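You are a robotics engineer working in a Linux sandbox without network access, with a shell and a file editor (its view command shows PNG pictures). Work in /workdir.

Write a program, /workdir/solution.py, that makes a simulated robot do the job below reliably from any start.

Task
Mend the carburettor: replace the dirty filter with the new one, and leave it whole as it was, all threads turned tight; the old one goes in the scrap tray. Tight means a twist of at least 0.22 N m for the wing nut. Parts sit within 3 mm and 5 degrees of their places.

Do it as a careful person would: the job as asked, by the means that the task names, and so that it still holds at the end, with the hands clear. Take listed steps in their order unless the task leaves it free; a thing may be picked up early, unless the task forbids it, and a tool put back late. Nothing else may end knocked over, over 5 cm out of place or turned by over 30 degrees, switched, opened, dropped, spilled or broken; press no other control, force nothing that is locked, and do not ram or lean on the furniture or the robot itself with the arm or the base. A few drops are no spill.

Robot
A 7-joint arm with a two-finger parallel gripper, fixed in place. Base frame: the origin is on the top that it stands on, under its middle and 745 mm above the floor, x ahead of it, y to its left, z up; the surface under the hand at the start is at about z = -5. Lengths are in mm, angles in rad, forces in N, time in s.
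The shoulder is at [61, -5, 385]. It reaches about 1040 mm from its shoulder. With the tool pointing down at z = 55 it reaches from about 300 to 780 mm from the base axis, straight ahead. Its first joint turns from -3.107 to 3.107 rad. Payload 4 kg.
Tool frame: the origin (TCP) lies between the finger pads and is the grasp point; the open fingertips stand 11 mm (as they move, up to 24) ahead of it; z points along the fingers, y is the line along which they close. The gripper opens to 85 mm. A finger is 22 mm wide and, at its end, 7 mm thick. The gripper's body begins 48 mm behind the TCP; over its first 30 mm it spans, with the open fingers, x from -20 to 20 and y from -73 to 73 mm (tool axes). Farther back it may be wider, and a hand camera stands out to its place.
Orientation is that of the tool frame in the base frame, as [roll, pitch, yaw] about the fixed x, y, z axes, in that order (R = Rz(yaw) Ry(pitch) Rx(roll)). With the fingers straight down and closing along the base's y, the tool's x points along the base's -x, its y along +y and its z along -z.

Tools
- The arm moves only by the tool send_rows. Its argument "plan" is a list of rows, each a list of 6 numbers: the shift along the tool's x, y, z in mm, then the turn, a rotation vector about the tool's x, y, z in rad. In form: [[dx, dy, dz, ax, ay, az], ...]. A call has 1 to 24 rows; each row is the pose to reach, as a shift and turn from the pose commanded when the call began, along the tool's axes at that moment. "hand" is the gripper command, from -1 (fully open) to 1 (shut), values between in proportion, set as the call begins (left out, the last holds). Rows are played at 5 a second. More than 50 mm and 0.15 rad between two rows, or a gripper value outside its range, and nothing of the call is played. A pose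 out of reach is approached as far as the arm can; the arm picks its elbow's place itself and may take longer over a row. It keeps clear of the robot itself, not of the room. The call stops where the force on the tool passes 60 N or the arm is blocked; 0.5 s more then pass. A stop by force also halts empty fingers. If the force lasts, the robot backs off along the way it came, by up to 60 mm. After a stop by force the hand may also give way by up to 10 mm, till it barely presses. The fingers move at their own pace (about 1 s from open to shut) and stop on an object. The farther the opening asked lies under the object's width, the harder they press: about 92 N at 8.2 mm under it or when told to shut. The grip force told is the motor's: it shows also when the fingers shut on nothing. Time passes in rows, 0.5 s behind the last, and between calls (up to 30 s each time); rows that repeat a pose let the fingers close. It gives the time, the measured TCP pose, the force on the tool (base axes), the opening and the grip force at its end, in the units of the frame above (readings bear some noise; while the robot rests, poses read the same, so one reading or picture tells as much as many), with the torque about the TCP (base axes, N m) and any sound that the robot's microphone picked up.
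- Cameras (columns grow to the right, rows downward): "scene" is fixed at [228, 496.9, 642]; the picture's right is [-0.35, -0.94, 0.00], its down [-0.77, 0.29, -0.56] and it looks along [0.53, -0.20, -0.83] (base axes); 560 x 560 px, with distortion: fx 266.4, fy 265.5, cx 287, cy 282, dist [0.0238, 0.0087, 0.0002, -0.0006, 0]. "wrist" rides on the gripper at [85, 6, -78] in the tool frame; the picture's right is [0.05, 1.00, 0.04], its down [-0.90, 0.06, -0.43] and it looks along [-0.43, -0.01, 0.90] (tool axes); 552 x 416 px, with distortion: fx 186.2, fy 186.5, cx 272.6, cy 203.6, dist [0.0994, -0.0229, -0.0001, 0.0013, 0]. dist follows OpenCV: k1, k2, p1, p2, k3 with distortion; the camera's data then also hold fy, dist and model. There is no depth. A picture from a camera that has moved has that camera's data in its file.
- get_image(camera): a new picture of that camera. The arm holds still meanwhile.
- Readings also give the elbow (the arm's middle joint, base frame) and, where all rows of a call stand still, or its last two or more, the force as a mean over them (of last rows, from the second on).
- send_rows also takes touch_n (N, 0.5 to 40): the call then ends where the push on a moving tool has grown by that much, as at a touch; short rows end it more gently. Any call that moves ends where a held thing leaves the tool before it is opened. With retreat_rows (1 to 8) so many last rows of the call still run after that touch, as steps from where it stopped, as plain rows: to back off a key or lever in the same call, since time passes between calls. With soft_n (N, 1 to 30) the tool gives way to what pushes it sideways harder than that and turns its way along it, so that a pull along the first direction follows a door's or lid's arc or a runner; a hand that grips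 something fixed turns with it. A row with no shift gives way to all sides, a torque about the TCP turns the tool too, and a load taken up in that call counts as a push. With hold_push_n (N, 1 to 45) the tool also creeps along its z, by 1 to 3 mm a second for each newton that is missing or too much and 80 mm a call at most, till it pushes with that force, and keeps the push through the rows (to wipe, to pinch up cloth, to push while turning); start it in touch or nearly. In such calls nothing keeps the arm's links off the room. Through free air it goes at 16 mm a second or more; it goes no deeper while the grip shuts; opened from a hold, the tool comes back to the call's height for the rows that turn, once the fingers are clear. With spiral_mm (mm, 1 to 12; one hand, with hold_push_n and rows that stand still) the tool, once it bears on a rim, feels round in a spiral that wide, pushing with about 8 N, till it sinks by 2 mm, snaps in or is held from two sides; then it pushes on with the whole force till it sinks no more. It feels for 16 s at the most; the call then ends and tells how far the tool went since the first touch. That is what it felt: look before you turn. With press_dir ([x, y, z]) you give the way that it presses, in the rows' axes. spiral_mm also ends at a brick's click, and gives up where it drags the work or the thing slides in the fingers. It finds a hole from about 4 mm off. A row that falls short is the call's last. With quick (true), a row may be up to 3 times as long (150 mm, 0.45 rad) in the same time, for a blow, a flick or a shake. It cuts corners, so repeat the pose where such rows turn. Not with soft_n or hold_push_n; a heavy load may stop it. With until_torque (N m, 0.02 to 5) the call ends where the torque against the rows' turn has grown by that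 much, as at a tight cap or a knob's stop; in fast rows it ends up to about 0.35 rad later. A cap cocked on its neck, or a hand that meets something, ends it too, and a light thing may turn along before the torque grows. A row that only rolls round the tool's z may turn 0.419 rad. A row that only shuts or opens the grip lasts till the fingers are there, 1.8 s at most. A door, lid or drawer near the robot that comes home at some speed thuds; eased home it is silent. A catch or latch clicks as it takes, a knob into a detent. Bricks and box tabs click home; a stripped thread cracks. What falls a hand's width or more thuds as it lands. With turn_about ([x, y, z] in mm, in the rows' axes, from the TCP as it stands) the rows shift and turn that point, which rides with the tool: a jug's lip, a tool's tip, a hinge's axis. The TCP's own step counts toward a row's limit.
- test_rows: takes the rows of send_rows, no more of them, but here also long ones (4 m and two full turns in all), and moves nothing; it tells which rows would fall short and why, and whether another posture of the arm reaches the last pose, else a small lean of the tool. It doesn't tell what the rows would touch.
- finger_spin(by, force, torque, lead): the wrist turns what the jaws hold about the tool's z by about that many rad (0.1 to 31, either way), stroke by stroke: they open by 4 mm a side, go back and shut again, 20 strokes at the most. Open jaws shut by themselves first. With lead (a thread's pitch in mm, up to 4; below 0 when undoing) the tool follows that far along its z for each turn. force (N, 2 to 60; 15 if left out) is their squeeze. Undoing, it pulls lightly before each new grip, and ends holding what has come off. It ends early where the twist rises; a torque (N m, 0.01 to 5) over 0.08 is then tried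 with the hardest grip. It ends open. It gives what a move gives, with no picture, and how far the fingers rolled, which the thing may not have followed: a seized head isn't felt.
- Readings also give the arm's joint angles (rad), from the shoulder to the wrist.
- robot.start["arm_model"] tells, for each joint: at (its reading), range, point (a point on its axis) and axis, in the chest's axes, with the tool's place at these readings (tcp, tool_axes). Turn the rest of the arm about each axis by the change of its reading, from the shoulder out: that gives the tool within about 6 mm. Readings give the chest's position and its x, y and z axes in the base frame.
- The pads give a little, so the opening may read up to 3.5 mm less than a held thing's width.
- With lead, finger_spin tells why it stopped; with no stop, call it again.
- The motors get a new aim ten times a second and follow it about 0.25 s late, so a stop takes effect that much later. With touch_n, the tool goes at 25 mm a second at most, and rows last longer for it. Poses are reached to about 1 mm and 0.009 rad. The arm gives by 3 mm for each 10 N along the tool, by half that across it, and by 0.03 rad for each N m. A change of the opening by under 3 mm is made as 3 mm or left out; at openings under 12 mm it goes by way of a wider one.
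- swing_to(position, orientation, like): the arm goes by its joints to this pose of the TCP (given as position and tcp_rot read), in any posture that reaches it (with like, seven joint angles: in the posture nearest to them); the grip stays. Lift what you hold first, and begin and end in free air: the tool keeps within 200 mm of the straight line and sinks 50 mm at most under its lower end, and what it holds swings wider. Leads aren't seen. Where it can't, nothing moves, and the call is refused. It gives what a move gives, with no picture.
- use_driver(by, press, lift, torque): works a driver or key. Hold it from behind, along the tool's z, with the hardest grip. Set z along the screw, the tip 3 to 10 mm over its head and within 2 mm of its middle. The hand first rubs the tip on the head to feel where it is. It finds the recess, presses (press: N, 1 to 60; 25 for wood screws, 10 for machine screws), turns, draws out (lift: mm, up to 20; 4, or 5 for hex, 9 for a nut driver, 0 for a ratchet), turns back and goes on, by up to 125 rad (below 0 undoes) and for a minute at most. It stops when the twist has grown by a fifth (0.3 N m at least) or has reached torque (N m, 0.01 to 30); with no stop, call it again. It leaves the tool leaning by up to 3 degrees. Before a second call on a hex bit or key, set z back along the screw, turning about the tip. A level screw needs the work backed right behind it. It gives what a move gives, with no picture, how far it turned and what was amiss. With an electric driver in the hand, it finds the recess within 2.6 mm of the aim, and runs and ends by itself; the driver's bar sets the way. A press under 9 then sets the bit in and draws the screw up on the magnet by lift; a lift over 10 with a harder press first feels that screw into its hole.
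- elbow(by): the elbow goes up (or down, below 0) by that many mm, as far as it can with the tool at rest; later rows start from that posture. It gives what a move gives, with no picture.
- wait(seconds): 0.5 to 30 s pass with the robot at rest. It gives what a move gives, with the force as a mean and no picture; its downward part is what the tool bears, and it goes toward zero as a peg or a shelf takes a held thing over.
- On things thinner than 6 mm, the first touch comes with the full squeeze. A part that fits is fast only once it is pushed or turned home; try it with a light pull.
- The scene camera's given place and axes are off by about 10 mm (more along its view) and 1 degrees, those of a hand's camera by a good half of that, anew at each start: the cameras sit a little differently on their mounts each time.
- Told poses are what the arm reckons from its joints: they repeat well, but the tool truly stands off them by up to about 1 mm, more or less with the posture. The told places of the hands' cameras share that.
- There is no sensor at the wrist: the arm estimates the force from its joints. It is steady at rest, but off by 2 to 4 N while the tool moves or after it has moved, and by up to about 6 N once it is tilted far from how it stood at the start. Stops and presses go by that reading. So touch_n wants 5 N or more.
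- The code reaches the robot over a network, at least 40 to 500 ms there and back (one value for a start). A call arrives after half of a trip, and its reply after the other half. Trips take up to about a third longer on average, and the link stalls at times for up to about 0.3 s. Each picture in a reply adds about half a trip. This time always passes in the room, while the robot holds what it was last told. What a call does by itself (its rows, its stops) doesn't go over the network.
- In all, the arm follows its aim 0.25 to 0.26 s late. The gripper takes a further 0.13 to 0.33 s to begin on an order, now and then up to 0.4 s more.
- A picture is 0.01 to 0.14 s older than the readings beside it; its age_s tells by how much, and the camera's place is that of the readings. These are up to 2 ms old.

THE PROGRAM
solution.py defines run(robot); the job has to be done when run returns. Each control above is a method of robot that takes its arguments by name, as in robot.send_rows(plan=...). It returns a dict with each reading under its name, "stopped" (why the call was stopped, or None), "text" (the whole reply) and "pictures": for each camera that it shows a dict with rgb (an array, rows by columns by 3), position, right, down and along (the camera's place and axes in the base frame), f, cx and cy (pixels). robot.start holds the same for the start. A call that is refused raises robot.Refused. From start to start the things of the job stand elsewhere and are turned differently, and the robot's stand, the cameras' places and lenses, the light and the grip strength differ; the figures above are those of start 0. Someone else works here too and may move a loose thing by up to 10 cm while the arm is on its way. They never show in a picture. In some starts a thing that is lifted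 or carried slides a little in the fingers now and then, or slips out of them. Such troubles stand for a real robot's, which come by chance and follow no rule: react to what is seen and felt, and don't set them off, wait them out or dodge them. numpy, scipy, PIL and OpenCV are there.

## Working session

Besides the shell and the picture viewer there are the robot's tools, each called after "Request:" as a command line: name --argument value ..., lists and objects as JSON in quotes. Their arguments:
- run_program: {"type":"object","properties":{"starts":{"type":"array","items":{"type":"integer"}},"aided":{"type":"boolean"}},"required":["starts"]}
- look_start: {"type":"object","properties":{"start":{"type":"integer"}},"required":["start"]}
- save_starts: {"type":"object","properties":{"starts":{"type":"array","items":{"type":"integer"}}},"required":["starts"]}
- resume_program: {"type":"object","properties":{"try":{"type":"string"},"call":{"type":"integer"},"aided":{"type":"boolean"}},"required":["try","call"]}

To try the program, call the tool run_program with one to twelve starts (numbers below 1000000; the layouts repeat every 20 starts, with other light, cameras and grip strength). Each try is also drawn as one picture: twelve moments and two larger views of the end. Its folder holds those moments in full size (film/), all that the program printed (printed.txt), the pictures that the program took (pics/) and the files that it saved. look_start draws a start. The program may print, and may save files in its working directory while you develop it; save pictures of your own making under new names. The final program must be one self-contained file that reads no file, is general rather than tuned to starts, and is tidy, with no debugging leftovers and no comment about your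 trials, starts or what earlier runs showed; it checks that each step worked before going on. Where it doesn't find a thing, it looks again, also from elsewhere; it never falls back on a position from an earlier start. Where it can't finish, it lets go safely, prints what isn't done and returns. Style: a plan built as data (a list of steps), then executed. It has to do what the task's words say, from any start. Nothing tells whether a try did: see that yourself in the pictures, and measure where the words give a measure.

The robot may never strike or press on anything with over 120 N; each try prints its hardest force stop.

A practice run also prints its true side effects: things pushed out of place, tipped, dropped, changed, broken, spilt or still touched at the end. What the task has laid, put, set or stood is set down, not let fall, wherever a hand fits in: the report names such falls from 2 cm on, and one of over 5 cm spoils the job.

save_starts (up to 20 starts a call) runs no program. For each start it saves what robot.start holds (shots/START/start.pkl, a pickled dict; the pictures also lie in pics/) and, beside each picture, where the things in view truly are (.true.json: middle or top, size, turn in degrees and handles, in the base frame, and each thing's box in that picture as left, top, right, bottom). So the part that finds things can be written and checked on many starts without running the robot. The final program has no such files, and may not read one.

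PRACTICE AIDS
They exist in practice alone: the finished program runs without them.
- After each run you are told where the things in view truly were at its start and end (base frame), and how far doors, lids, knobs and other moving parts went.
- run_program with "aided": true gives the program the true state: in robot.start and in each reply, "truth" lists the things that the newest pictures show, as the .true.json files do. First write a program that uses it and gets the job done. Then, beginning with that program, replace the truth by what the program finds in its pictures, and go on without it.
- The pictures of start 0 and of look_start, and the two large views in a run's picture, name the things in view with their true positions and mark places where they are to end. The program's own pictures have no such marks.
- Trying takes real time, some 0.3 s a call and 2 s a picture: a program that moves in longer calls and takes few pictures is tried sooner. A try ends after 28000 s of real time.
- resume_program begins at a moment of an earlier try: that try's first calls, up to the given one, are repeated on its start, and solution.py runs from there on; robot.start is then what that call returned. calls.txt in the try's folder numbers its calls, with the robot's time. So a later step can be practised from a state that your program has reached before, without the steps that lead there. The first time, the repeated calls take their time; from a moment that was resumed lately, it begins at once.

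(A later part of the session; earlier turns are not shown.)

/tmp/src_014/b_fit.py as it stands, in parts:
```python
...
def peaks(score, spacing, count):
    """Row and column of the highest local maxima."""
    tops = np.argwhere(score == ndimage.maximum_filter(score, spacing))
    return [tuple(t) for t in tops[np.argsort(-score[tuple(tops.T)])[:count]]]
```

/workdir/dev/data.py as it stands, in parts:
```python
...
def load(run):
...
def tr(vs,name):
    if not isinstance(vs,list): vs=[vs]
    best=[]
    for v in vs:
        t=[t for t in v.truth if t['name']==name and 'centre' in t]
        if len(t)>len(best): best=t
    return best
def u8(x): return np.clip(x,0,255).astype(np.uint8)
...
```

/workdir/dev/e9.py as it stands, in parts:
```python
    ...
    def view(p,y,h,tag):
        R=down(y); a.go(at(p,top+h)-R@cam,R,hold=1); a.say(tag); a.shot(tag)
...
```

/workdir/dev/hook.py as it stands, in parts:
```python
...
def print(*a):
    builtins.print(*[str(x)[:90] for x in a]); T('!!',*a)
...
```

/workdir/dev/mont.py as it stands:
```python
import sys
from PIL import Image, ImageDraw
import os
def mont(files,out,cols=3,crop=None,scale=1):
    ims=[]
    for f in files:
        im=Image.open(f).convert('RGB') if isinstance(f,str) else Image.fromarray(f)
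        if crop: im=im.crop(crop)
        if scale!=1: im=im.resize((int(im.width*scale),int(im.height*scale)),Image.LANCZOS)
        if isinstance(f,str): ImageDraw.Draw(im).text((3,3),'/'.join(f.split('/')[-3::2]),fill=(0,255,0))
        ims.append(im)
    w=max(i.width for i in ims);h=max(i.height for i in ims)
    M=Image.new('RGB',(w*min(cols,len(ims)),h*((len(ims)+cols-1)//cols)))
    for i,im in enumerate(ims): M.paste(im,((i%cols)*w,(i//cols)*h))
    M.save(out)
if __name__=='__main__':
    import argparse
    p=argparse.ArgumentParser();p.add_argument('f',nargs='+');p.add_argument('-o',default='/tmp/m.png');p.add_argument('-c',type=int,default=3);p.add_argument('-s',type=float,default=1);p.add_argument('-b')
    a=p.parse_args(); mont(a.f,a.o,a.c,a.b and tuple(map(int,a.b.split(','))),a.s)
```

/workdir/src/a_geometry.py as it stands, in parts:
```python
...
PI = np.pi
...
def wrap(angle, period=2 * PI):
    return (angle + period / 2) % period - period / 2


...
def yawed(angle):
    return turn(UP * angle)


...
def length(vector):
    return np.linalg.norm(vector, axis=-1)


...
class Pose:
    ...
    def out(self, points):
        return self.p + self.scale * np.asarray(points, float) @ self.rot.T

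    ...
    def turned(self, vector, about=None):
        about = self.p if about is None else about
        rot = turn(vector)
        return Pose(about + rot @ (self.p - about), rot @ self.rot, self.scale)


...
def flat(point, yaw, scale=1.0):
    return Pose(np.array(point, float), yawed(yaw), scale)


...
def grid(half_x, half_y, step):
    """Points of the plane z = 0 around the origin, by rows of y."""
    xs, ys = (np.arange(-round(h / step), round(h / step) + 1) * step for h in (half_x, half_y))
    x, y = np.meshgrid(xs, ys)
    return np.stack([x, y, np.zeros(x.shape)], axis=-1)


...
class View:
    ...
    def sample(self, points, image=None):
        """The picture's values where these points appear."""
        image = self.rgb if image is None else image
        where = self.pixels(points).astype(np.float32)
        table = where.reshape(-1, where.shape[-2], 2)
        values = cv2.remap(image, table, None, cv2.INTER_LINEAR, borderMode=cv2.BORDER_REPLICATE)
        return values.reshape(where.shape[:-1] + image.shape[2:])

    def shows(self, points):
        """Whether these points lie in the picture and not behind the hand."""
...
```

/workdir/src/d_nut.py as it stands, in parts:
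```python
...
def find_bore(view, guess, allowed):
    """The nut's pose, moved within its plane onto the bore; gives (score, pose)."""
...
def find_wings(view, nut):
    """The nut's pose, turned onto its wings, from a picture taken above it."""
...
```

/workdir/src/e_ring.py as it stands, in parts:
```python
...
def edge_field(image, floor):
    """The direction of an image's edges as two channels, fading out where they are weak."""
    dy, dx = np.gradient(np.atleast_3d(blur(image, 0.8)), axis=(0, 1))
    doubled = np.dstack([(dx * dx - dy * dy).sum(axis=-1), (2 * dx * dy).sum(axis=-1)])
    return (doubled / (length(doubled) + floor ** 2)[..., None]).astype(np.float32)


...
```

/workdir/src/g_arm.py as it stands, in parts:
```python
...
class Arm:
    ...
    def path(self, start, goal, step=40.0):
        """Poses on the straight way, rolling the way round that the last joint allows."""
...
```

```bash
cd /workdir && cat src/i_job.py
```

```text
# ---------------------------------------------------------------------------------- the job

FOOT_HALF, FOOT_HEIGHT, BODY_HALF = (66.0, 47.0), 10.0, (50.0, 40.0)
PLATE_DEPTH, PLATE_LIP, PLATE_THICKNESS = 47.5, 6.0, 8.0
STUD_RISE, STUD_RADIUS = 9.0, 3.0
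THREAD_PITCH, THREAD_LENGTH = 1.0, 7.0
NUT_GRIP_HEIGHT, NUT_SWING_OPENING = 26.3, 44.0
TIGHT_TWIST = 0.7
HIGH_VIEW, CRUISE_CEILING = 400.0, 340.0


def apart(one, other):
    """How far two poses of a part are apart: level distance, height and angle."""
    return (length((one.p - other.p)[:2]), abs(one.p[2] - other.p[2]),
            max(abs(wrap(one.yaw - other.yaw, PI)), length(one.rot[:, 2] - other.rot[:, 2])))


def agree(one, other, distance, height, angle):
    return all(np.less(apart(one, other), (distance, height, angle)))


class Job:
    def __init__(self, robot):
        self.arm = Arm(robot)
        self.scene = self.seat = self.lid = self.tray = self.dirty = self.new = None
        self.nuts = []
        self.load = self.grip = self.held = None

    # ------------------------------------------------------------------------------ moving

    def travel(self, goal, descend=True, margin=16.0):
        """Go up as far as needed, across, and gently down to a pose."""
        arm = self.arm
        points = hand_points(arm.opening)
        if self.load:
            points = np.r_[points, self.held.out(self.load.foot())]
        rooms = {}
        for z in np.arange(goal.p[2], max(goal.p[2], CRUISE_CEILING) + 1, 10):
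            way = arm.path(arm.aim.raised_to(max(z, arm.aim.p[2])), goal.raised_to(z), 12.0)
            rooms[z] = self.scene.clearance(np.vstack([p.out(points) for p in way]), self.load)
            if rooms[z] > margin:
                break
        z = max(rooms, key=lambda level: rooms[level] - 0.05 * level)
        if z > arm.aim.p[2] + 1:
            arm.move(arm.aim.raised_to(z), 20.0)
        arm.move(goal.raised_to(z), 20.0 if self.load else 35.0, exact=True)
        if descend and z > goal.p[2]:
            arm.move(goal, 5.0, touch_n=12.0)

    def look_at(self, point, height):
        vantage = self.scene.vantage(point, height, self.arm.eye)
        self.travel(vantage)
        if self.arm.asked < WIDE_OPEN:
            self.arm.set_opening(WIDE_OPEN)
        return self.arm.look()

    def tour(self):
        """Places along the bench to look down on."""
        return [self.scene.bench.frame.out([x, y, 0])
                for x, y in ((-250, 0), (0, 60), (250, 0), (250, -220), (0, -220), (-250, -220))]

    # ------------------------------------------------------------------------------ handling

    def sightings(self, part):
        """Pictures from above likely places of a part, each with a guess of its pose."""
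        last, tried = part.pose, []
        views = (self.look_at(point, height) for point, height in
                 [(at_height(last.p, self.scene.bench.z), HIGH_VIEW - 80)]
                 + [(point, HIGH_VIEW) for point in self.tour()])
        if not part.astray:
            yield self.look_at(last.p, part.view_height), last
        for view in views:
            for guess in list(part.spot(view, self.scene)):
                if all(length(guess.p - place) > 12 for place in tried):
                    tried.append(guess.p)
                    part.pose = guess
                    yield self.look_at(guess.p, part.view_height), guess
                    part.pose = last

    def locate(self, part):
        """Find a part where it was last, or else around there, or else anywhere on the bench."""
        yaw = part.pose.yaw
        for view, guess in self.sightings(part):
            pose = part.measure(view, guess)
            if pose:
                reverse = abs(wrap(pose.yaw - yaw)) > PI / 2 and pose.tilt < PI / 4
                part.pose, part.astray = pose.turned(pose.rot[:, 2] * PI * reverse), False
                return
        raise Trouble(f"the {part.name} is nowhere to be seen")

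    def choose(self, part, options, exact):
        """The grip and the place for a part that was just located.

        If no grip will do both here and there, the part is first shifted to a handier place.
        """
        scene = self.scene
        grips = [grip for grip in part.grips() if not (exact and grip.rough)]
        grip, goal = scene.handling(part, grips, options)
        if grip is None:
            wanted = [g for g in grips if scene.best_place(part, g, options)[1]]
            grip, goal = scene.handling(part, part.grips(),
                                        scene.free_places(part, part.stance(), wanted))
            if grip and wanted:
                self.transfer(part, grip, goal)
                self.locate(part)
            grips = [grip for grip in part.grips() if not (exact and grip.rough)]
            grip, goal = scene.handling(part, grips, options)
        if grip is None:
            raise Trouble(f"the hand has no room or reach for the {part.name}")
        return grip, goal

    def pick_up(self, part, grip):
        """Grip a part that was just located, and lift it."""
        arm, scene = self.arm, self.scene
        if part.pose.tilt < 0.03:
            part.pose = flat(part.pose.p, part.pose.yaw, part.pose.scale)
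        tool = part.pose.carry(grip.tool)
        hand = tool.out(hand_points(grip.open_to))
        aside = scene.way_out(part, hand)
        upward = UP - tool.rot[:, 1] * tool.rot[2, 1]
        arm.set_opening(grip.open_to)
        self.travel(tool.shifted(aside + upward * (20 if aside.any() else 45)))
        self.expect_in_place(part)
        if arm.glide(tool, 2.5, touch_n=8.0) and length(arm.tool.p - tool.p) > 2.5:
            arm.glide(tool.shifted(aside + upward * 20), 5.0)
            raise Trouble(f"the fingers meet something at the {part.name}")
        self.expect_in_place(part)
        arm.set_opening(grip.shut_to)
        if not arm.gripping or abs(arm.opening - grip.width) > (13 if grip.rough else 5):
            arm.set_opening(grip.open_to)
            arm.glide(tool.shifted(aside + upward * 20), 5.0)
            raise Trouble(f"the fingers miss the {part.name}")
        centred = part.pose.seen_from(tool)
        self.load, self.grip = part, grip
        self.held = centred.shifted((part.pose.seen_from(arm.tool).p - centred.p) * [1, 0, 1])
        aside = scene.way_out(part, np.r_[hand, part.pose.out(part.foot())])
        if aside.any():
            arm.move(tool.shifted(UP * 4))
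            arm.move(tool.shifted(UP * 4 + aside), 4.0, touch_n=15.0)
        if arm.feel(tool.p[2] + part.hover + 6, 30.0):
            raise Trouble(f"the {part.name} doesn't come up")
        self.sense_load()

    def expect_in_place(self, part):
        seen = part.track(self.arm.look(), part.pose, False)
        if seen is None or not agree(seen, part.pose, 3.5, 5.0, 0.07):
            raise Trouble(f"the {part.name} is no longer where it was")

    def sense_load(self):
        """See how the load sits in the fingers now."""
        arm, part = self.arm, self.load
        seen = part.track(arm.look(), arm.tool.carry(self.held), True) if arm.gripping else None
        if seen is None:
            raise Trouble(f"the {part.name} isn't seen in the fingers")
        before, part.pose, self.held = self.held, seen, seen.seen_from(arm.tool)
        if not agree(before, self.held, 12.0, 10.0, 0.15):
            raise Trouble(f"the {part.name} has slid far in the fingers")

    def bring_over(self, goal):
        """Hold the load just above its goal."""
        above = goal.shifted(UP * self.load.hover)
        self.travel(tool_for(above, self.held), descend=False)
        self.sense_load()
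        self.arm.move(tool_for(above, self.held).raised_to(self.arm.aim.p[2]), 10.0)
        for _ in range(4):
            self.arm.move(tool_for(above, self.held), 5.0, exact=True, touch_n=10.0)
            self.sense_load()
            if agree(self.load.pose, above, 1.0, 3.0, 0.02):
                break

    def lower(self, goal, snug):
        """Lower the load till it bears, which must be at its goal's height.

        On the rim of a snug seat, it feels around for the way in.
        """
        arm, z = self.arm, tool_for(goal, self.held).p[2]
        slack = 2.5 if snug else 9.0
        arm.feel(z - 8)
        if snug and arm.tool.p[2] > z + slack:
            arm.play([arm.aim] * 2, hold_push_n=12.0, spiral_mm=4.0)
        if arm.tool.p[2] > z + slack + 1:
            raise Trouble(f"the {self.load.name} bears on something too soon")

    def release(self):
        arm, part = self.arm, self.load
        part.pose = arm.tool.carry(self.held)
        arm.set_opening(self.grip.open_to)
        self.load = None
        arm.move(arm.aim.shifted(UP * 45), 10.0)

    def put_down(self, goal, snug=False):
        self.bring_over(goal)
        self.lower(goal, snug)
        self.release()

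    def transfer(self, part, grip, goal, snug=False):
        self.pick_up(part, grip)
        self.put_down(goal, snug)

    def parking_place(self, grip):
        """Where on the bare bench to set down the load, held with this grip."""
        part = self.load
        part.pose = self.arm.tool.carry(self.held)
        _, goal = self.scene.best_place(part, grip, self.scene.free_places(part, part.stance()))
        if goal is None:
            raise Trouble(f"there is no room for the {part.name}")
        return goal

    def park_load(self):
        """Set the load down level, however it sits in the fingers."""
        self.put_down(self.parking_place(replace(self.grip, tool=ORIGIN.seen_from(self.held))))

    def park_by_touch(self):
        """Set down a load that can't be seen, and let the bench level it."""
        tool = self.parking_place(self.grip).carry(self.grip.tool)
        self.travel(tool.shifted(UP * 70), margin=70.0)
        for force in (6.0, 18.0):
            self.arm.feel(tool.p[2] - 6, force)
        self.release()

    def park_on_the_spot(self):
        self.arm.feel(self.scene.bench.z + 15)
        self.release()

    def let_go(self):
        """Free the hand without letting anything fall, and raise it."""
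        arm = self.arm
        if self.load:
            self.load.astray = True
        for way in (self.park_load, self.park_by_touch, self.park_on_the_spot):
            if self.load and arm.gripping:
                with suppress(Trouble):
                    way()
        if self.load:
            self.load.pose, self.load = arm.tool.carry(self.held), None
        if arm.squeeze > 6:
            arm.set_opening(min(arm.opening + 14, WIDE_OPEN))
        arm.glide(arm.aim.raised_to(max(arm.aim.p[2], 200.0)), 5.0, touch_n=20.0)

    # ------------------------------------------------------------------------------ threads

    def grip_on_stud(self, nut, way):
        """Put the open fingers around a nut on its stud; gives the length of the first stroke."""
        arm = self.arm
        seen = nut.measure(self.look_at(nut.stud, nut.view_height), nut.pose)
        if seen is None or length((seen.p - nut.stud)[:2]) > 3:
            nut.threaded = False
            raise Trouble(f"the {nut.name} isn't seen on its stud")
        end = azimuth(nut.stud) + way * PI / 2
        stroke = 0.6 + (way * (end - seen.yaw) - 0.6) % PI
        z = nut.pose.p[2] - nut.below * nut.pose.scale + NUT_GRIP_HEIGHT
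        tool = pointing_down(at_height(nut.stud, z), end - way * stroke)
        arm.set_opening(NUT_SWING_OPENING)
        self.travel(tool.shifted(UP * 35))
        arm.move(tool, 4.0, exact=True, touch_n=10.0)
        return stroke

    def stroke(self, nut, angle, rise, **options):
        """Shut the fingers on the nut's hub and turn it; tells whether its twist ended the turn."""
        stopped = self.arm.roll(angle, rise, 0.0, **options)
        if stopped and "torque" not in stopped:
            raise Trouble(stopped)
        if not self.arm.gripping or abs(self.arm.opening - 2 * NUT_HUB_RADIUS) > 5:
            raise Trouble(f"the fingers miss the {nut.name}")
        return bool(stopped)

    def swing_back(self, angle, z):
        self.arm.set_opening(NUT_SWING_OPENING)
        stopped = self.arm.roll(angle, z - self.arm.aim.p[2])
        if stopped:
            raise Trouble(stopped)

    def thread_holds(self):
        """Try the gripped nut with a light pull."""
        arm, before = self.arm, self.arm.aim
        holds = arm.feel(before.p[2] + 8, 10.0) and arm.gripping
        if holds:
            arm.glide(before)
        return holds

    def unscrew(self, nut):
        arm = self.arm
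        angle = self.grip_on_stud(nut, 1)
        for _ in range(24):
            run_out = nut.pose.p[2] - nut.stud[2]
            rise = THREAD_PITCH * angle / (2 * PI) * (run_out < THREAD_LENGTH)
            self.stroke(nut, angle, rise)
            nut.pose = flat(nut.pose.p + UP * rise, arm.tool.yaw, nut.pose.scale)
            held = nut.pose.seen_from(arm.tool)
            if run_out > 0.55 * THREAD_LENGTH and not self.thread_holds():
                nut.threaded = False
                self.load, self.grip, self.held = nut, next(nut.grips()), held
                return
            angle = PI - 1e-3
            self.swing_back(-angle, arm.aim.p[2])
        raise Trouble(f"the {nut.name} doesn't come off")

    def stand_up(self, nut):
        """Find a loose nut, and stand it on its foot if it lies on its side."""
        self.locate(nut)
        if nut.lying:
            upright = self.scene.free_places(nut, Part.stance(nut))
            self.transfer(nut, *self.choose(nut, upright, True))
            self.locate(nut)
        if nut.lying:
            raise Trouble(f"the {nut.name} lies on its side")

    def start_thread(self, nut):
        """Set a nut on its stud and turn it on till the thread holds."""
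        arm = self.arm
        self.stand_up(nut)
        on_tip = flat(nut.stud + UP * THREAD_LENGTH, azimuth(nut.stud) + PI / 2, nut.pose.scale)
        self.pick_up(nut, self.choose(nut, [Places(on_tip)], True)[0])
        if self.held.rot[0, 0] < 0:
            self.held = self.held.turned(UP * PI)
        for nudge in either_way(1.5, 1):
            goal = on_tip.shifted(on_tip.rot[:, 0] * nudge)
            self.bring_over(goal)
            self.lower(goal, False)
            arm.glide(arm.aim.shifted(-UP * 1.2))
            stopped = arm.roll(-PI - 0.6, -0.6 * THREAD_PITCH, pace=0.14, about=nut.stud)
            if not stopped and self.thread_holds():
                nut.threaded, self.load = True, None
                nut.pose = on_tip.shifted(-UP * 0.6 * THREAD_PITCH)
                arm.set_opening(NUT_SWING_OPENING)
                arm.move(arm.aim.shifted(UP * 35), 10.0)
                return
        raise Trouble(f"the {nut.name} doesn't take the thread")

    def run_down(self, nut):
        """Turn a threaded nut down to the lid and tighten it."""
        arm = self.arm
        angle = self.grip_on_stud(nut, -1)
        for _ in range(24):
            run_out = nut.pose.p[2] - nut.stud[2]
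            sink = min(THREAD_PITCH * angle / (2 * PI), run_out)
            start = arm.aim.yaw
            if self.stroke(nut, -angle, -sink, pace=0.4 if run_out > 1.6 else 0.14,
                           until_torque=0.5) and self.tighten():
                break
            nut.pose = nut.pose.shifted(-UP * sink)
            angle += PI - 1e-3 - (start - arm.aim.yaw + 0.2) % (2 * PI) + 0.2
            self.swing_back(PI - 1e-3, self.seat.p[2] + run_out - sink + NUT_GRIP_HEIGHT)
        else:
            raise Trouble(f"the {nut.name} doesn't come tight")
        nut.pose = nut.pose.raised_to(nut.stud[2])
        arm.set_opening(NUT_SWING_OPENING)
        arm.move(arm.aim.shifted(UP * 35), 10.0)

    def tighten(self):
        """Turn on by small steps; tells whether the nut then resists firmly."""
        for _ in range(24):
            self.arm.roll(-0.03)
            if self.arm.twist > TIGHT_TWIST:
                return True
        return False

    # ------------------------------------------------------------------------------ the steps

    def find_carburettor(self):
        arm = self.arm
        heading = float(azimuth(arm.tool.p))
        arm.move(arm.aim.raised_to(max(arm.aim.p[2], 350.0)))
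        for swing in (0.0, -0.6, 0.6, -1.2, 1.2):
            place = at_height(SHOULDER, 350.0) + toward(heading + swing) * 540
            arm.move(pointing_down(place, heading + swing, 0.2))
            arm.unwind()
            score, self.seat = spot_lid(arm.look(), LID_HEIGHT)
            if score > 0.5:
                return
        raise Trouble("the carburettor is nowhere to be seen")

    def sight_lid(self, stations):
        """Marks of the lid from camera places (x, y, height in its axes, and a turn of the hand)."""
        marks = []
        for *place, swing in stations:
            camera = pointing_down(self.seat.out(place), azimuth(self.seat.p) + swing)
            self.arm.move(replace(camera, p=camera.out(-self.arm.eye)))
            view = self.arm.look()
            score, pose = match_stripes(view, self.seat, 40, np.arange(-2, 3) * 0.02,
                                        np.arange(0.82, 1.19, 0.03))
            if score > 0.45:
                marks.append(fit_lid(view, pose, freedom(10, 10, 0.02, 0.1))[1])
        if len(marks) < len(stations) - 1:
            raise Trouble("the lid's stripes aren't seen clearly")
        return marks

    def calibrate(self, marks, height_free):
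        """Fit the lid's pose and the camera's mount to the marks from several pictures."""
        self.seat, self.arm.mount = adjust(self.seat, marks, freedom(20, height_free, 0, 0.1, 0.04),
                                           np.array([6, 6, 8, 0.012, 0.012, 0.012]))

    def measure_carburettor(self):
        """Find the lid's exact seat, and with it how the camera truly sits on the hand."""
        arm = self.arm
        if self.seat.rot[:, 1] @ toward(azimuth(self.seat.p)) < 0:
            self.seat = self.seat.turned(UP * PI)
        marks = self.sight_lid([(50, 10, 220, -1.4), (-50, 10, 220, 1.4), (0, 50, 190, 0.0)])
        self.calibrate(marks, 10.0)

        over_knob = KNOB_HEIGHT * self.seat.scale + tip_reach(14.0)
        arm.set_opening(14.0)
        arm.move(pointing_down(self.seat.p + UP * (over_knob + 30), self.seat.yaw + PI / 2), 20.0)
        touches = []
        while len(touches) < 2 or abs(touches[-1] - touches[-2]) > 1.5:
            if len(touches) > 4 or not arm.feel(self.seat.p[2] + over_knob - 25):
                raise Trouble("the lid's knob isn't felt")
            touches.append(arm.tool.p[2])
            arm.glide(arm.aim.shifted(UP * 6))
        self.seat = self.seat.raised_to(np.mean(touches[-2:]) - over_knob)
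        self.calibrate(marks, 0.0)
        arm.move(arm.aim.shifted(UP * 20))
        arm.set_opening(WIDE_OPEN)

        marks += self.sight_lid([(70, 45, 140, -0.5), (45, -20, 145, -2.0), (0, -10, 150, 0.0),
                                 (-70, 45, 140, 0.5), (-45, -20, 145, 2.0)])
        self.calibrate(marks, 0.0)
        misses = np.concatenate([m.misses(self.seat, arm.mount) for m in marks])
        if np.median(np.abs(misses)) > 0.8:
            raise Trouble("the pictures of the lid don't agree")

    def filter_seat(self):
        return replace(self.seat, p=self.seat.out([0, 0, RING_HEIGHT - PLATE_DEPTH]))

    def survey_bench(self):
        """Find the tray, the new filter and the bare bench."""
        seat = self.seat
        self.lid, self.dirty = Lid(seat), Filter("dirty filter", self.filter_seat(), False)
        bench = Bench(flat(seat.out([0, 0, -LID_HEIGHT]), seat.yaw))
        base = replace(seat, p=bench.frame.p)
        plate = Thing("plate", replace(seat, p=seat.out(-UP * PLATE_DEPTH)), (LID_SPINE, 0),
                      LID_RADIUS, PLATE_LIP, PLATE_THICKNESS)
        fixed = [Thing("foot", base, FOOT_HALF, 0.0, FOOT_HEIGHT),
                 Thing("body", base, BODY_HALF, 0.0, LID_HEIGHT - PLATE_DEPTH)]
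        fixed += [Thing("stud", replace(seat, p=seat.out([x, 0, 0])), (0, 0), STUD_RADIUS,
                        STUD_RISE, PLATE_DEPTH) for x in (-STUD_OFFSET, STUD_OFFSET)]
        self.scene = Scene(bench, plate, [*fixed, self.lid, self.dirty])
        views = [self.look_at(point, HIGH_VIEW) for point in self.tour()]
        bench.learn_colour(views)

        self.tray = Thing("scrap tray", seat, (0, 0), 0.0, 0.0, TRAY_HEIGHT, TRAY_WALL)
        self.note_tray(views)
        self.new = Filter("new filter", seat.raised_to(bench.z + RING_HEIGHT * seat.scale), True)
        found = [fit_ring(view, pose, freedom(10, 2, 0, 0.1))
                 for view in views for pose in self.new.spot(view, self.scene)]
        if not found:
            raise Trouble("the new filter is nowhere to be seen")
        self.new.pose = max(found, key=lambda f: f[0])[1]
        self.scene.things += [self.tray, self.new]
        bench.chart(views, self.scene.things)

    def note_tray(self, views):
        """Take the tray's outline from the picture that shows it most nearly from above."""
        found = [(length((tray[0].p - view.camera.p)[:2]), *tray)
                 for view in views for tray in spot_trays(view, self.scene.bench)]
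        if not found:
            raise Trouble("the scrap tray isn't seen")
        _, self.tray.pose, self.tray.half = min(found, key=lambda f: f[0])

    def find_nuts(self):
        nuts = []
        for name, x in (("left wing nut", -STUD_OFFSET), ("right wing nut", STUD_OFFSET)):
            guess = Nut(name, replace(self.seat, p=self.seat.out([x, 0, NUT_HUB_HEIGHT])))
            pose = guess.measure(self.look_at(guess.stud, guess.view_height), guess.pose)
            if pose is None or length(pose.p - guess.stud) > 3:
                raise Trouble(f"the {name} isn't seen")
            nuts.append(Nut(name, pose))
        self.nuts = nuts
        self.scene.things += nuts
        left, right = (nut.stud for nut in nuts)
        self.seat = flat(at_height((left + right) / 2, self.seat.p[2]),
                         np.arctan2(*(right - left)[1::-1]), self.seat.scale)

    def take_off_nut(self, index):
        nut = self.nuts[index]
        if nut.threaded:
            self.unscrew(nut)
            self.park_load()
        self.locate(nut)

    def take_off_lid(self):
        self.locate(self.lid)
        if self.lid.pose.p[2] > self.scene.bench.z + 50:
            places = self.scene.free_places(self.lid, self.lid.stance())
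            self.transfer(self.lid, *self.choose(self.lid, places, False))
            self.locate(self.lid)

    def in_tray(self, part):
        feet = part.pose.out(part.foot())
        return (self.tray.outside(feet).max() < 0
                and feet[:, 2].max() < self.scene.bench.z + TRAY_FLOOR + 10)

    def look_at_tray(self):
        try:
            self.note_tray([self.look_at(self.tray.pose.p, 300.0)])
        except Trouble:
            self.note_tray([self.look_at(point, HIGH_VIEW) for point in self.tour()])

    def tray_places(self, part):
        floor = self.scene.bench.z + TRAY_FLOOR + part.below * part.pose.scale
        middle = flat(at_height(self.tray.pose.p, floor), self.tray.pose.yaw, part.pose.scale)
        shifts = grid(16, 16, 4).reshape(-1, 3) @ middle.rot.T
        margins = -self.tray.outside(middle.out(part.foot()) + shifts[:, None]).max(axis=1)
        merits = 10 * np.sqrt(np.maximum(margins - TRAY_WALL, 0))
        return [Places(middle.turned(UP * angle), shifts, merits) for angle in (0, PI)]

    def scrap_dirty_filter(self):
        self.look_at_tray()
        self.locate(self.dirty)
        if not self.in_tray(self.dirty):
            self.transfer(self.dirty, *self.choose(self.dirty, self.tray_places(self.dirty), False))
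            self.locate(self.dirty)
            self.look_at_tray()
        if not self.in_tray(self.dirty):
            raise Trouble("the dirty filter doesn't lie in the tray")

    def seat_part(self, part, seats):
        """Bring a part to its seat, unless it is there, and see that it sits right."""
        self.locate(part)
        if not agree(part.pose, seats[0], 2.0, 2.0, 0.025):
            self.transfer(part, *self.choose(part, [Places(s) for s in seats], True), snug=True)
            self.locate(part)
        if not agree(part.pose, seats[0], 2.0, 2.0, 0.025):
            raise Trouble(f"the {part.name} doesn't sit in its place")

    def fit_new_filter(self):
        self.seat_part(self.new, [self.filter_seat(), self.filter_seat().turned(UP * PI)])

    def put_on_lid(self):
        self.seat_part(self.lid, [self.seat])

    def screw_on_nut(self, index):
        nut = self.nuts[index]
        if not nut.threaded:
            self.start_thread(nut)
        self.run_down(nut)

    def stand_clear(self):
        self.look_at(self.seat.p, 280.0)


PLAN = [
    ("find the carburettor", Job.find_carburettor),
    ("measure the carburettor", Job.measure_carburettor),
    ("survey the bench", Job.survey_bench),
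    ("find the wing nuts", Job.find_nuts),
    ("take off the left wing nut", Job.take_off_nut, 0),
    ("take off the right wing nut", Job.take_off_nut, 1),
    ("take off the lid", Job.take_off_lid),
    ("put the dirty filter in the scrap tray", Job.scrap_dirty_filter),
    ("fit the new filter", Job.fit_new_filter),
    ("put the lid back", Job.put_on_lid),
    ("screw the left wing nut tight", Job.screw_on_nut, 0),
    ("screw the right wing nut tight", Job.screw_on_nut, 1),
    ("stand clear", Job.stand_clear),
]
ATTEMPTS = 3


def attempt(job, name, step, *arguments):
    """Do a step, freeing the hand and beginning it anew after a trouble; tells if it is done."""
    troubles = (Trouble, job.arm.robot.Refused)
    for _ in range(ATTEMPTS):
        try:
            step(job, *arguments)
            return True
        except troubles as trouble:
            print(f"{name}: {trouble}")
            with suppress(*troubles):
                job.let_go()
    return False


def run(robot):
    job = Job(robot)
    for index, entry in enumerate(PLAN):
        if not attempt(job, *entry):
            print("Not done: " + "; ".join(name for name, *_ in PLAN[index:]) + ".")
            return
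    print("The filter is replaced and both wing nuts are tight.")
```

```bash
cd /workdir && cat dev/build.sh dev/hook.py dev/resume.py dev/x1.py dev/data.py dev/t.sh dev/e.sh dev/pics.py dev/ed.py; ls runs; ls runs/015_start0
```

```text
#!/bin/bash
cd /workdir
if [ "$1" = final ]; then cat src/*.py > solution.py; else cat src/*.py dev/hook.py "$@" > solution.py; fi
python3 -c "import solution"; rm -rf __pycache__


# ---- dev logging
import builtins, pickle, traceback, sys
np.set_printoptions(precision=1, suppress=True, linewidth=220)
def T(*a):
    with open('trace.txt','a') as f: builtins.print(*a,file=f)
def print(*a):
    builtins.print(*[str(x)[:90] for x in a]); T('!!',*a)
def P(p): return 'None' if p is None else '%s y%.1f t%.1f'%(p.p,np.degrees(p.yaw),np.degrees(p.tilt))
class Spy:
    def __init__(s,r): s.r=r; s.start=r.start; s.Refused=r.Refused; s.last=r.start; s.n=0; s.k=0; s.truth=[]; s.arm=None
    def __getattr__(s,name):
        def call(**kw):
            o=getattr(s.r,name)(**kw); s.n+=1
            fr=[f.name for f in traceback.extract_stack() if f.name not in ('call','play','follow','glide','w','<listcomp>')]
            tag='/'.join(fr[-3:])
            if name=='get_image':
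                s.truth=o.get('truth',[])
                st={k:v for k,v in s.last.items() if k not in('pictures','truth')}
                with open('log.pkl','ab') as f: pickle.dump((tag,o,st,s.arm.mount.copy()),f)
                T('   c%d PIC %d'%(s.n,s.k),tag); s.k+=1
            else:
                s.last=o
                extra=[l[:70] for l in o['text'].split('\n') if not l.startswith(('chest','elbow','time','position','tcp_rot','ft_force','moment','width','grip_force','joint','mean force','stops so'))]
                p=Pose(np.array(o['position']),Rotation.from_euler('xyz',o['tcp_rot']).as_matrix())
                T('   c%d'%s.n,tag,'t',o['time'],P(p),'F',o['ft_force'],'Mz',o['moment'][2],'w',o['width'],'g',o['grip_force'],'q7 %.2f el %d'%(o['joint angles'][6],o['elbow'][2]),*extra)
            return o
        return call
SPY=None
def _truth(part,p):
    nm={'lid':'air cleaner lid'}.get(part.name,'wing nut' if 'nut' in part.name else part.name)
    c=[t for t in SPY.truth if t['name']==nm and 'centre' in t]
    if not c: return ''
    t=min(c,key=lambda t:length(np.array(t['centre'])-p.p)); return 'TRUE %s y%s t%s z%s'%(t['centre'],t['yaw'],t['tilt'],t['foot_top_z'])
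def _wrapm(cls,name):
    f=cls.__dict__[name]
    def w(self,view,guess,*a,**k):
        r=f(self,view,guess,*a,**k); T(' *',name,self.name,P(r),'d',None if r is None else r.p-guess.p,_truth(self,r or guess)); return r
    setattr(cls,name,w)
for c in (Lid,Filter,Nut):
    for n in ('measure','track'):
        if n in c.__dict__: _wrapm(c,n)
def _wrapf(name):
    f=globals()[name]
    def w(*a,**k):
        r=f(*a,**k); T('     ',name,'%.2f'%r[0]); return r
    globals()[name]=w
for n in ('find_bore','find_wings','fit_ring'): _wrapf(n)
_lower=Job.lower
def w(self,goal,*a,**k):
    T(' * lower',self.load.name,'goal',P(goal),'tool z %.1f'%tool_for(goal,self.held).p[2]); return _lower(self,goal,*a,**k)
Job.lower=w
_attempt=attempt
def attempt(job,name,*a):
    SPY.arm=job.arm; T('=====',name,'call',SPY.n)
    try:
        r=job.arm.robot; job.arm.robot=None
        import types; m=types.ModuleType('S'); m.__dict__.update(globals()); sys.modules['S']=m
        for v in list(globals().values()):
            if isinstance(v,type) and v.__module__==Job.__module__ and v is not Job: v.__module__='S'
        Job.__module__='S'
        with open('job_%d.pkl'%SPY.n,'wb') as f: pickle.dump(job,f)
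    except Exception as e: T('pickle',e)
    job.arm.robot=r
    ok=_attempt(job,name,*a)
    if 'measure' in name or 'find the wing' in name: T(' * seat',P(job.seat),'s %.3f'%job.seat.scale,job.arm.mount[:3],job.arm.mount[3:]*1000)
    return ok
_run=run
def run(robot):
    global SPY
    SPY=Spy(robot)
    try: _run(SPY)
    except Exception: T(traceback.format_exc()); raise


# ---- dev resume
def restore(robot,path):
    global SPY
    SPY=Spy(robot)
    import types; m=types.ModuleType('S'); m.__dict__.update(globals()); sys.modules['S']=m
    old=pickle.load(open('/workdir/runs/'+path,'rb'))
    if 'wrist' not in robot.start.get('pictures',{}):
        SPY.start=dict(robot.start,pictures=robot.get_image(camera='wrist')['pictures'])
    if 'position' not in SPY.start: SPY.start=dict(robot.wait(seconds=0.5),pictures=SPY.start['pictures'])
    SPY.last=SPY.start
    job=Job(SPY); SPY.arm=job.arm; job.arm.mount=old.arm.mount; job.arm.asked=job.arm.opening-1
    for k in ('seat','lid','tray','dirty','new','nuts','scene'): setattr(job,k,getattr(old,k))
    for p in [job.lid,job.dirty,job.new,*job.nuts]:
        for k in ('hover','view_height'): p.__dict__.pop(k,None)
    if not hasattr(job.scene,'plate'):
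        sc=job.scene; sc.plate=sc.things[0]; sc.plate.below=PLATE_THICKNESS; base=replace(job.seat,p=sc.bench.frame.p)
        sc.things+=[Thing("foot", base, FOOT_HALF, 0.0, FOOT_HEIGHT),Thing("body", base, BODY_HALF, 0.0, LID_HEIGHT - PLATE_DEPTH)]
    return job
def go_on(job,first,last=99):
    for e in PLAN[first:last]:
        if not attempt(job,*e): print('FAILED',e[0]); return
    print('done')
def guarded(f):
    def run(robot):
        try: f(robot)
        except Exception: T(traceback.format_exc()); raise
    return run
def true_nut(near):
    return min([t for t in SPY.truth if t['name']=='wing nut'],key=lambda t:length((np.array(t['centre'])-near)[:2]))
@guarded
def run(robot):
    job=restore(robot,'014_start0/job_183.pkl'); nut=job.nuts[1]; B=job.scene.bench
    p=np.array([306,385,B.z+6.5])
    for k,(yaw,place) in enumerate([(None,None),(0.3,[-60,125]),(2.0,[120,-110]),(4.0,[-250,20]),(5.0,[-100,-130])]):
        if place:
            nut.pose=flat(at_height(p,p[2]-6.5),np.radians(t['yaw'])).carry(Pose(UP*6.5,ON_ITS_SIDE))
            goal=flat(B.frame.out([*place,4*(k==3)]),yaw).carry(nut.stance())
            grip,goal=job.scene.handling(nut,[g for g in nut.grips() if g.rough],[Places(goal),Places(goal.turned(UP*PI))])
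            job.transfer(nut,grip,goal); p=goal.p
        job.look_at(p,320); t=true_nut(p); p=at_height(t['centre'],p[2])
        job.look_at(p,125); T('TRUE',true_nut(p))
        if k==0: job.look_at(p+[0,0,0],105)
import sys,glob,pickle,numpy as np,types,os
sys.path.insert(0,'/workdir/dev')
from mont import mont
np.set_printoptions(precision=2,suppress=True,linewidth=200)
S=types.ModuleType('S'); sys.modules['S']=S
for f in sorted(glob.glob('/workdir/src/*.py')): exec(compile(open(f).read(),f,'exec'),S.__dict__)
globals().update({k:v for k,v in S.__dict__.items() if not k.startswith('__')})
def load(run):
    out=[]
    with open(f'{run}/log.pkl','rb') as f:
        while True:
            try: e=pickle.load(f)
            except EOFError: break
            out+= e if isinstance(e,list) else [e]
    vs=[]
    for e in out:
        tag,o,st=e[:3]
        if 'wrist' not in o['pictures']: continue
        v=View(o['pictures']['wrist'],Pose(np.array(st['position'],float),Rotation.from_euler('xyz',st['tcp_rot']).as_matrix()),st['width'],e[3] if len(e)>3 else np.zeros(6))
        v.tag=tag; v.truth=o.get('truth',[]); v.st=st; vs.append(v)
    return vs
def tr(vs,name):
    if not isinstance(vs,list): vs=[vs]
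    best=[]
    for v in vs:
        t=[t for t in v.truth if t['name']==name and 'centre' in t]
        if len(t)>len(best): best=t
    return best
def u8(x): return np.clip(x,0,255).astype(np.uint8)
SURV=sorted(glob.glob('/workdir/runs/01[01]_start*'),key=lambda s:int(s.split('start')[-1]))
def true_lid(vs):
    t=tr(vs,'air cleaner lid')[0]; s=t['size'][0]/190
    return flat([t['centre'][0],t['centre'][1],(t['centre'][2]+sum(t['foot_top_z']))/3-3.3*s],np.radians(t['yaw']),s)

CAL=pickle.load(open('/workdir/dev/cal.pkl','rb')) if os.path.exists('/workdir/dev/cal.pkl') else {}
def cal(r):
    vs=load(r); L,m=CAL[r]
    for v in vs: v.camera=v.mounted(m)
    if (L.p[:2]-[60,0])@L.rot[:2,1]<0: L=L.turned(UP*PI)
    return vs,L,L.p[2]-LID_HEIGHT*L.scale
def job_at(run,k=-1):
    fs=sorted(glob.glob(f'/workdir/runs/{run}/job_*.pkl'),key=lambda s:int(s.split('_')[-1][:-4]))
    return pickle.load(open(fs[k],'rb'))
def draw(im,v,pts,col,z=1):
    for u in v.pixels(pts).reshape(-1,2): cv2.circle(im,tuple(int(round((c+.5)*z-.5)) for c in u),1,col,-1)
def chart_image(j,vs):
    B=j.scene.bench; P=B.points
    acc=np.zeros(P.shape); W=np.zeros(P.shape[:2])+1e-30
    for v in [v for v in vs if 'survey_bench' in v.tag]:
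        w=v.shows(P)*np.exp(-length((P-v.camera.p)[...,:2])/15); acc+=v.sample(P)*w[...,None]; W+=w
    im=cv2.resize(u8(acc/W[...,None]),None,fx=2,fy=2)
    for m,c in ((B.room[0]>0,(0,255,0)),(B.space[7]==0,(255,255,0)),(B.space[16]==0,(255,0,255))):
        cv2.drawContours(im,cv2.findContours(cv2.resize(m.astype(np.uint8),None,fx=2,fy=2),cv2.RETR_LIST,1)[0],-1,c,1)
    for t in j.scene.things:
        m=t.outside(P)<0
        cv2.drawContours(im,cv2.findContours(cv2.resize(m.astype(np.uint8),None,fx=2,fy=2),cv2.RETR_LIST,1)[0],-1,(0,0,255),1)
    return im[::-1].copy()
#!/bin/bash
# t.sh run from to
awk -v a=$2 -v b=$3 '/^   c[0-9]+ /{n=substr($1,2)+0} n>=a&&n<=b' /workdir/runs/$1/trace.txt | cut -c1-${4:-230}
#!/bin/bash
# e.sh run pattern before after
grep -vE "PIC|find_bore|find_wings|fit_ring" /workdir/runs/$1/trace.txt | grep -m${5:-1} -B$3 -A${4:-0} -- "$2" | sed -E 's/ q7 [-0-9.]+ el [0-9]+//; s/stopped in row [0-9]+: the force on the tool changed.*/TOUCH/; s/; the commanded.*//; s/  +/ /g; s/\.0([],])/\1/g' | cut -c1-190; echo
import sys; sys.path.insert(0,'/workdir/dev')
from data import *
ims=[]
for a in sys.argv[1:]:
    if '_' in a: vs=load('/workdir/runs/'+a)
    else:
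        im=u8(vs[int(a)].rgb).copy(); cv2.putText(im,a,(5,20),0,0.7,(0,255,0),2); ims.append(im)
mont(ims,'/tmp/m.png',3)
def sub(f,a,b):
    f='/workdir/src/'+f; s=open(f).read(); assert s.count(a)==1,(f,a,s.count(a)); open(f,'w').write(s.replace(a,b))
def between(f,a,b,new):
    f='/workdir/src/'+f; s=open(f).read(); i=s.index(a); j=s.index(b,i+1) if b else len(s); open(f,'w').write(s[:i]+new+s[j:])
002_start0
003_start0
004_start0
005_start0
006_start0
007_start0
008_start0
009_start0
010_start1
010_start10
010_start16
010_start4
010_start5
010_start6
011_start11
011_start12
011_start13
011_start14
011_start15
011_start17
011_start18
011_start19
011_start2
011_start7
011_start8
011_start9
012_start0
012_start10
012_start6
013_start0
013_start1
013_start2
013_start3
013_start4
013_start6
014_start0
014_start1
014_start2
014_start3
014_start4
014_start6
015_start0
calls.txt
film
film.png
log.pkl
pics
printed.txt
solution.py
trace.txt
```

```bash
cd /workdir && cat runs/015_start0/trace.txt | cut -c1-400 | tail -40; cat > /tmp/a.py <<'E'
import sys; sys.path.insert(0,'/workdir/dev')
from data import *
vs=load('/workdir/runs/015_start0')
ims=[]
for v in vs:
    t=min([t for t in v.truth if t['name']=='wing nut'],key=lambda t:length(np.array(t['centre'][:2])-[306,385]))
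    print(t)
    pts=flat(t['centre'],np.radians(t['yaw'])).out(grid(25,25,0.1))
    im=u8(v.sample(pts))[::-1].copy(); ims.append(im)
mont(ims,'/tmp/m.png',3)
E
python3 /tmp/a.py
```

```text
   c1 look_at/travel/move t 407.7 [240.6 323.2 228.4] y60.5 t0.1 F [0.3, -0.3, 0.4] Mz -0.05 w 85.3 g 0.0 q7 -0.50 el 752
   c2 look_at/travel/move t 409.1 [268.2 333.1 228.6] y57.1 t14.2 F [-0.9, -1.4, 1.3] Mz -0.02 w 85.3 g 0.0 q7 -0.64 el 772
   c3 look_at/travel/move t 410.1 [268.  333.  227.8] y57.2 t14.1 F [-0.7, -1.9, 1.0] Mz 0.04 w 85.3 g 0.1 q7 -0.65 el 772
   c4 run/look_at/set_opening t 410.9 [268.1 333.  227.9] y57.2 t14.1 F [-0.8, -2.0, 1.0] Mz 0.05 w 85.3 g 0.1 q7 -0.65 el 772
   c5 PIC 0 run/look_at/look
   c6 look_at/travel/move t 414.2 [229.1 420.7 121.3] y-23.0 t0.3 F [0.4, -1.4, 0.1] Mz -0.08 w 85.3 g 0.0 q7 -1.85 el 691
   c7 look_at/travel/move t 417.9 [229.  420.8  51.4] y-22.9 t0.3 F [0.0, -0.8, 1.0] Mz -0.1 w 85.3 g 0.0 q7 -1.87 el 646
   c8 PIC 1 run/look_at/look
TRUE {'name': 'wing nut', 'centre': [306.0, 385.0, 1.0], 'size': [32.0, 13.0, 17.0], 'yaw': 109.0, 'tilt': 90, 'foot_top_z': [-10.0, 12.0]}
   c9 look_at/travel/move t 419.0 [228.9 420.6  56.2] y-22.9 t0.2 F [-0.3, -0.7, -0.4] Mz -0.04 w 85.3 g 0.1 q7 -1.87 el 649
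   c10 look_at/travel/move t 420.0 [229.  420.7  56.2] y-22.9 t0.3 F [-0.2, -0.7, -0.5] Mz -0.04 w 85.3 g 0.1 q7 -1.87 el 649
   c11 PIC 2 run/look_at/look
Traceback (most recent call last):
  File "solution.py", line 1795, in run
    try: f(robot)
         ~^^^^^^^
  File "solution.py", line 1808, in run
    grip,goal=job.scene.handling(nut,[g for g in nut.grips() if g.rough],[Places(goal),Places(goal.turned(UP*PI))])
                                                 ~~~~~~~~~^^
  File "solution.py", line 976, in grips
    tips = at_height(rest.out(UP * NUT_TIP_RISE), 2.2)
                                   ^^^^^^^^^^^^
NameError: name 'NUT_TIP_RISE' is not defined. Did you mean: 'NUT_WING_RISE'?

{'name': 'wing nut', 'centre': [306.0, 385.0, 1.0], 'size': [32.0, 13.0, 17.0], 'yaw': 109.0, 'tilt': 90, 'foot_top_z': [-10.0, 12.0]}
{'name': 'wing nut', 'centre': [306.0, 385.0, 1.0], 'size': [32.0, 13.0, 17.0], 'yaw': 109.0, 'tilt': 90, 'foot_top_z': [-10.0, 12.0]}
{'name': 'wing nut', 'centre': [306.0, 385.0, 1.0], 'size': [32.0, 13.0, 17.0], 'yaw': 109.0, 'tilt': 90, 'foot_top_z': [-10.0, 12.0]}
```

View /tmp/m.png

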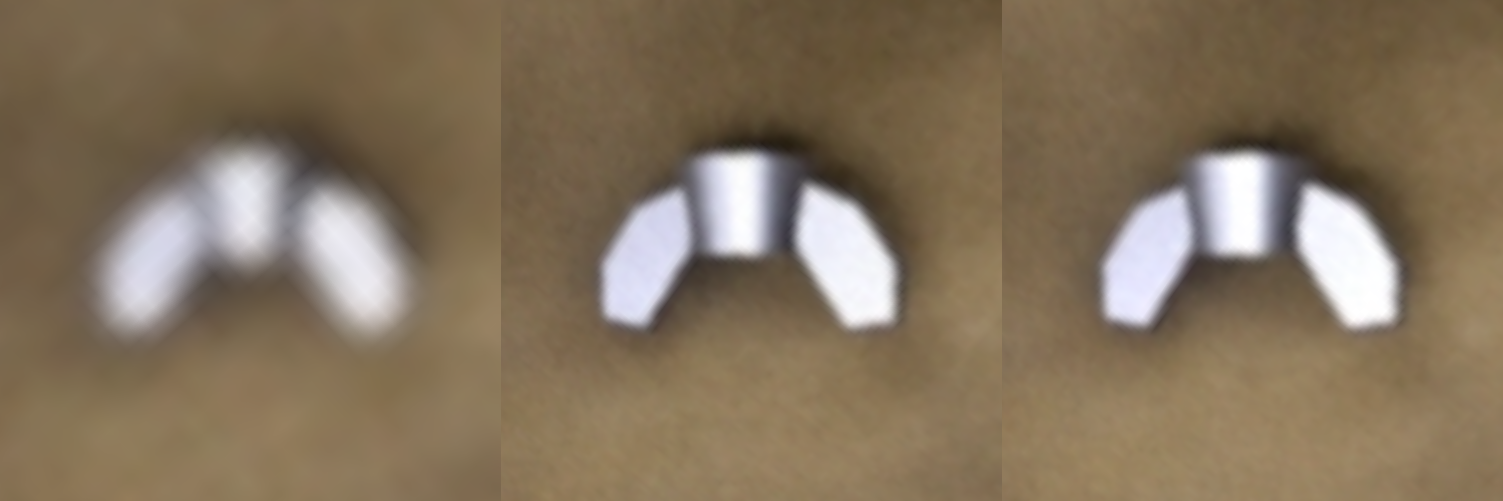

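```bash
cd /workdir && cat > /tmp/a.py <<'E'
import sys; sys.path.insert(0,'/workdir/dev')
from data import *
def match_outline(view, guess, shape, half, reach, turns, count=1, floor=8.0):
    step=half/40
    points = guess.out(grid(reach + half, reach + half, step))
    edges = edge_field(view.sample(points), floor) * view.shows(points)[..., None]
    scores = []
    for angle in turns:
        inside = np.clip(shape(grid(half, half, step) @ yawed(angle)) / step + 0.5, 0, 1)
        outline = edge_field(inside, 0.3)
        scores.append(cv2.matchTemplate(edges, outline, cv2.TM_CCORR) / length(outline).sum())
    scores, middle = np.array(scores), (len(scores[0]) - 1) / 2
    return [(scores[:,row,column].max(),replace(guess.turned(guess.rot[:, 2] * turns[scores[:, row, column].argmax()]),
                    p=guess.out([(column - middle) * step, (row - middle) * step, 0])))
            for row, column in peaks(scores.max(axis=0), 5, count)]
def side(points):
    x,z=np.abs(points[...,0]),-points[...,1]
    low=np.interp(x,[6.0,6.4,11.5,15],[-10.3,-7.3,-4.7,0.8]); high=np.interp(x,[5.4,10,15],[0,7.2,6.2])
    return np.min([z-low,high-z,15-x],axis=0)
def top(points):
    r=length(points)
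    return np.minimum(np.maximum(6.0-r,np.minimum(15.5-np.abs(points[...,0]),1.5-np.abs(points[...,1]))),r-3)
ims=[]
for run in sorted(glob.glob('runs/01[2-5]*')):
    vs=load(run)
    for i,v in enumerate(vs):
        for t in tr(v,'wing nut'):
            c=np.array(t['centre']); d=v.camera.p-c
            if c[2]<30 and length(d[:2])<40 and d[2]<160 and v.opening>80:
                g=flat(c,0)
                o=[]
                for fl in (8,4):
                    a=match_outline(v,g,side,20,12,np.arange(72)*PI/36,floor=fl)[0]; b=match_outline(v,g,top,20,12,np.arange(36)*PI/36,floor=fl)[0]
                    o+=[a[0],b[0]]
                bo,p=find_bore(v,g,v.shows); wi,p=find_wings(v,p)
                print(run[5:],i,t['tilt'],np.array(o),'bore %.2f wings %.2f'%(bo,wi),(b[1].p-p.p)[:2],np.degrees(wrap(b[1].yaw-p.yaw,PI)).round(), np.degrees(a[1].yaw).round(),t['yaw'])
                ims.append(u8(v.sample(g.out(grid(22,22,0.25))))[::-1].copy())
mont(ims,'/tmp/m.png',8)
E
python3 /tmp/a.py
```

```text
012_start6 26 0 [0.23 0.58 0.28 0.62] bore 0.77 wings 0.35 [0. 0.] 16.0 -155.0 23.0
013_start0 24 0 [0.27 0.73 0.32 0.75] bore 1.07 wings 0.39 [ 0.25 -0.25] 1.0 -100.0 84.0
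013_start1 20 0 [0.25 0.65 0.3  0.69] bore 1.16 wings 0.39 [0. 0.] -3.0 -165.0 17.0
013_start1 24 0 [0.27 0.71 0.32 0.75] bore 1.30 wings 0.33 [0.25 0.  ] -1.0 0.0 176.0
013_start1 64 0 [0.25 0.66 0.29 0.71] bore 1.18 wings 0.36 [0.25 0.  ] -3.0 -165.0 17.0
013_start1 65 0 [0.25 0.65 0.3  0.7 ] bore 1.16 wings 0.37 [ 0.25 -0.25] -3.0 -175.0 17.0
013_start1 66 0 [0.25 0.66 0.31 0.7 ] bore 1.20 wings 0.39 [ 0.   -0.25] -3.0 -175.0 17.0
013_start2 20 0 [0.26 0.66 0.31 0.69] bore 1.03 wings 0.28 [-0.25  0.  ] -3.0 -150.0 27.0
013_start2 24 0 [0.3  0.7  0.41 0.74] bore 0.98 wings 0.28 [0.   0.25] -2.0 95.0 51.0
013_start2 67 0 [0.26 0.67 0.35 0.72] bore 1.26 wings 0.27 [ 0.   -0.25] -1.0 -155.0 27.0
013_start2 68 0 [0.26 0.66 0.34 0.7 ] bore 1.18 wings 0.25 [0. 0.] -3.0 -175.0 27.0
013_start2 69 0 [0.27 0.68 0.36 0.73] bore 1.27 wings 0.27 [0.5 0. ] -3.0 -165.0 27.0
013_start3 20 0 [0.25 0.71 0.29 0.76] bore 1.35 wings 0.35 [-0.25 -0.25] -2.0 -10.0 -148.0
013_start3 58 0 [0.26 0.69 0.3  0.73] bore 1.33 wings 0.36 [0.25 0.25] -2.0 -150.0 -148.0
013_start3 59 0 [0.26 0.71 0.3  0.76] bore 1.31 wings 0.38 [0. 0.] -2.0 -145.0 -148.0
013_start3 60 0 [0.26 0.7  0.31 0.74] bore 1.24 wings 0.34 [0. 0.] -2.0 -150.0 -148.0
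013_start4 79 0 [0.25 0.68 0.3  0.74] bore 1.67 wings 0.45 [-0.25 -0.25] 2.0 165.0 -3.0
013_start4 80 0 [0.24 0.68 0.27 0.72] bore 1.61 wings 0.41 [0.25 0.  ] 2.0 5.0 -3.0
013_start4 81 0 [0.25 0.65 0.27 0.7 ] bore 1.61 wings 0.39 [ 0.25 -0.25] 2.0 0.0 -3.0
014_start1 20 0 [0.26 0.66 0.3  0.71] bore 1.19 wings 0.34 [0.25 0.25] -1.0 -40.0 47.0
014_start1 25 0 [0.25 0.63 0.31 0.68] bore 1.20 wings 0.34 [ 0.   -0.25] 3.0 -70.0 172.0
014_start1 70 0 [0.26 0.67 0.29 0.73] bore 1.19 wings 0.34 [ 0.   -0.25] -1.0 -135.0 47.0
014_start1 77 0 [0.26 0.65 0.33 0.71] bore 1.13 wings 0.33 [ 0.25 -0.25] -2.0 -65.0 172.0
014_start2 20 0 [0.26 0.65 0.32 0.68] bore 0.93 wings 0.32 [ 0.   -0.25] -2.0 -120.0 61.0
014_start2 26 0 [0.25 0.69 0.31 0.73] bore 0.88 wings 0.32 [0. 0.] 0.0 -95.0 70.0
014_start2 59 0 [0.25 0.67 0.3  0.71] bore 1.23 wings 0.29 [0. 0.] -2.0 -120.0 61.0
014_start2 60 0 [0.25 0.67 0.31 0.7 ] bore 1.20 wings 0.29 [ 0.  -0.5] -2.0 -165.0 61.0
014_start2 61 0 [0.24 0.66 0.3  0.68] bore 1.23 wings 0.30 [0. 0.] -2.0 -120.0 61.0
014_start3 20 0 [0.28 0.76 0.32 0.8 ] bore 1.40 wings 0.42 [-0.25 -0.25] -2.0 -145.0 -148.0
014_start3 62 0 [0.27 0.75 0.3  0.79] bore 1.41 wings 0.42 [0. 0.] -2.0 -145.0 -148.0
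014_start3 89 0 [0.25 0.71 0.28 0.77] bore 1.40 wings 0.41 [-0.25 -0.25] -1.0 -80.0 96.0
014_start6 20 0 [0.24 0.61 0.28 0.64] bore 1.09 wings 0.35 [ 0.  -0.5] -2.0 -125.0 -67.0
015_start0 1 90 [0.77 0.3  0.81 0.33] bore 0.26 wings 0.15 [ 1.75 -6.25] -44.0 110.0 109.0
015_start0 2 90 [0.78 0.31 0.81 0.34] bore 0.25 wings 0.14 [-9.25  0.25] -42.0 110.0 109.0
```

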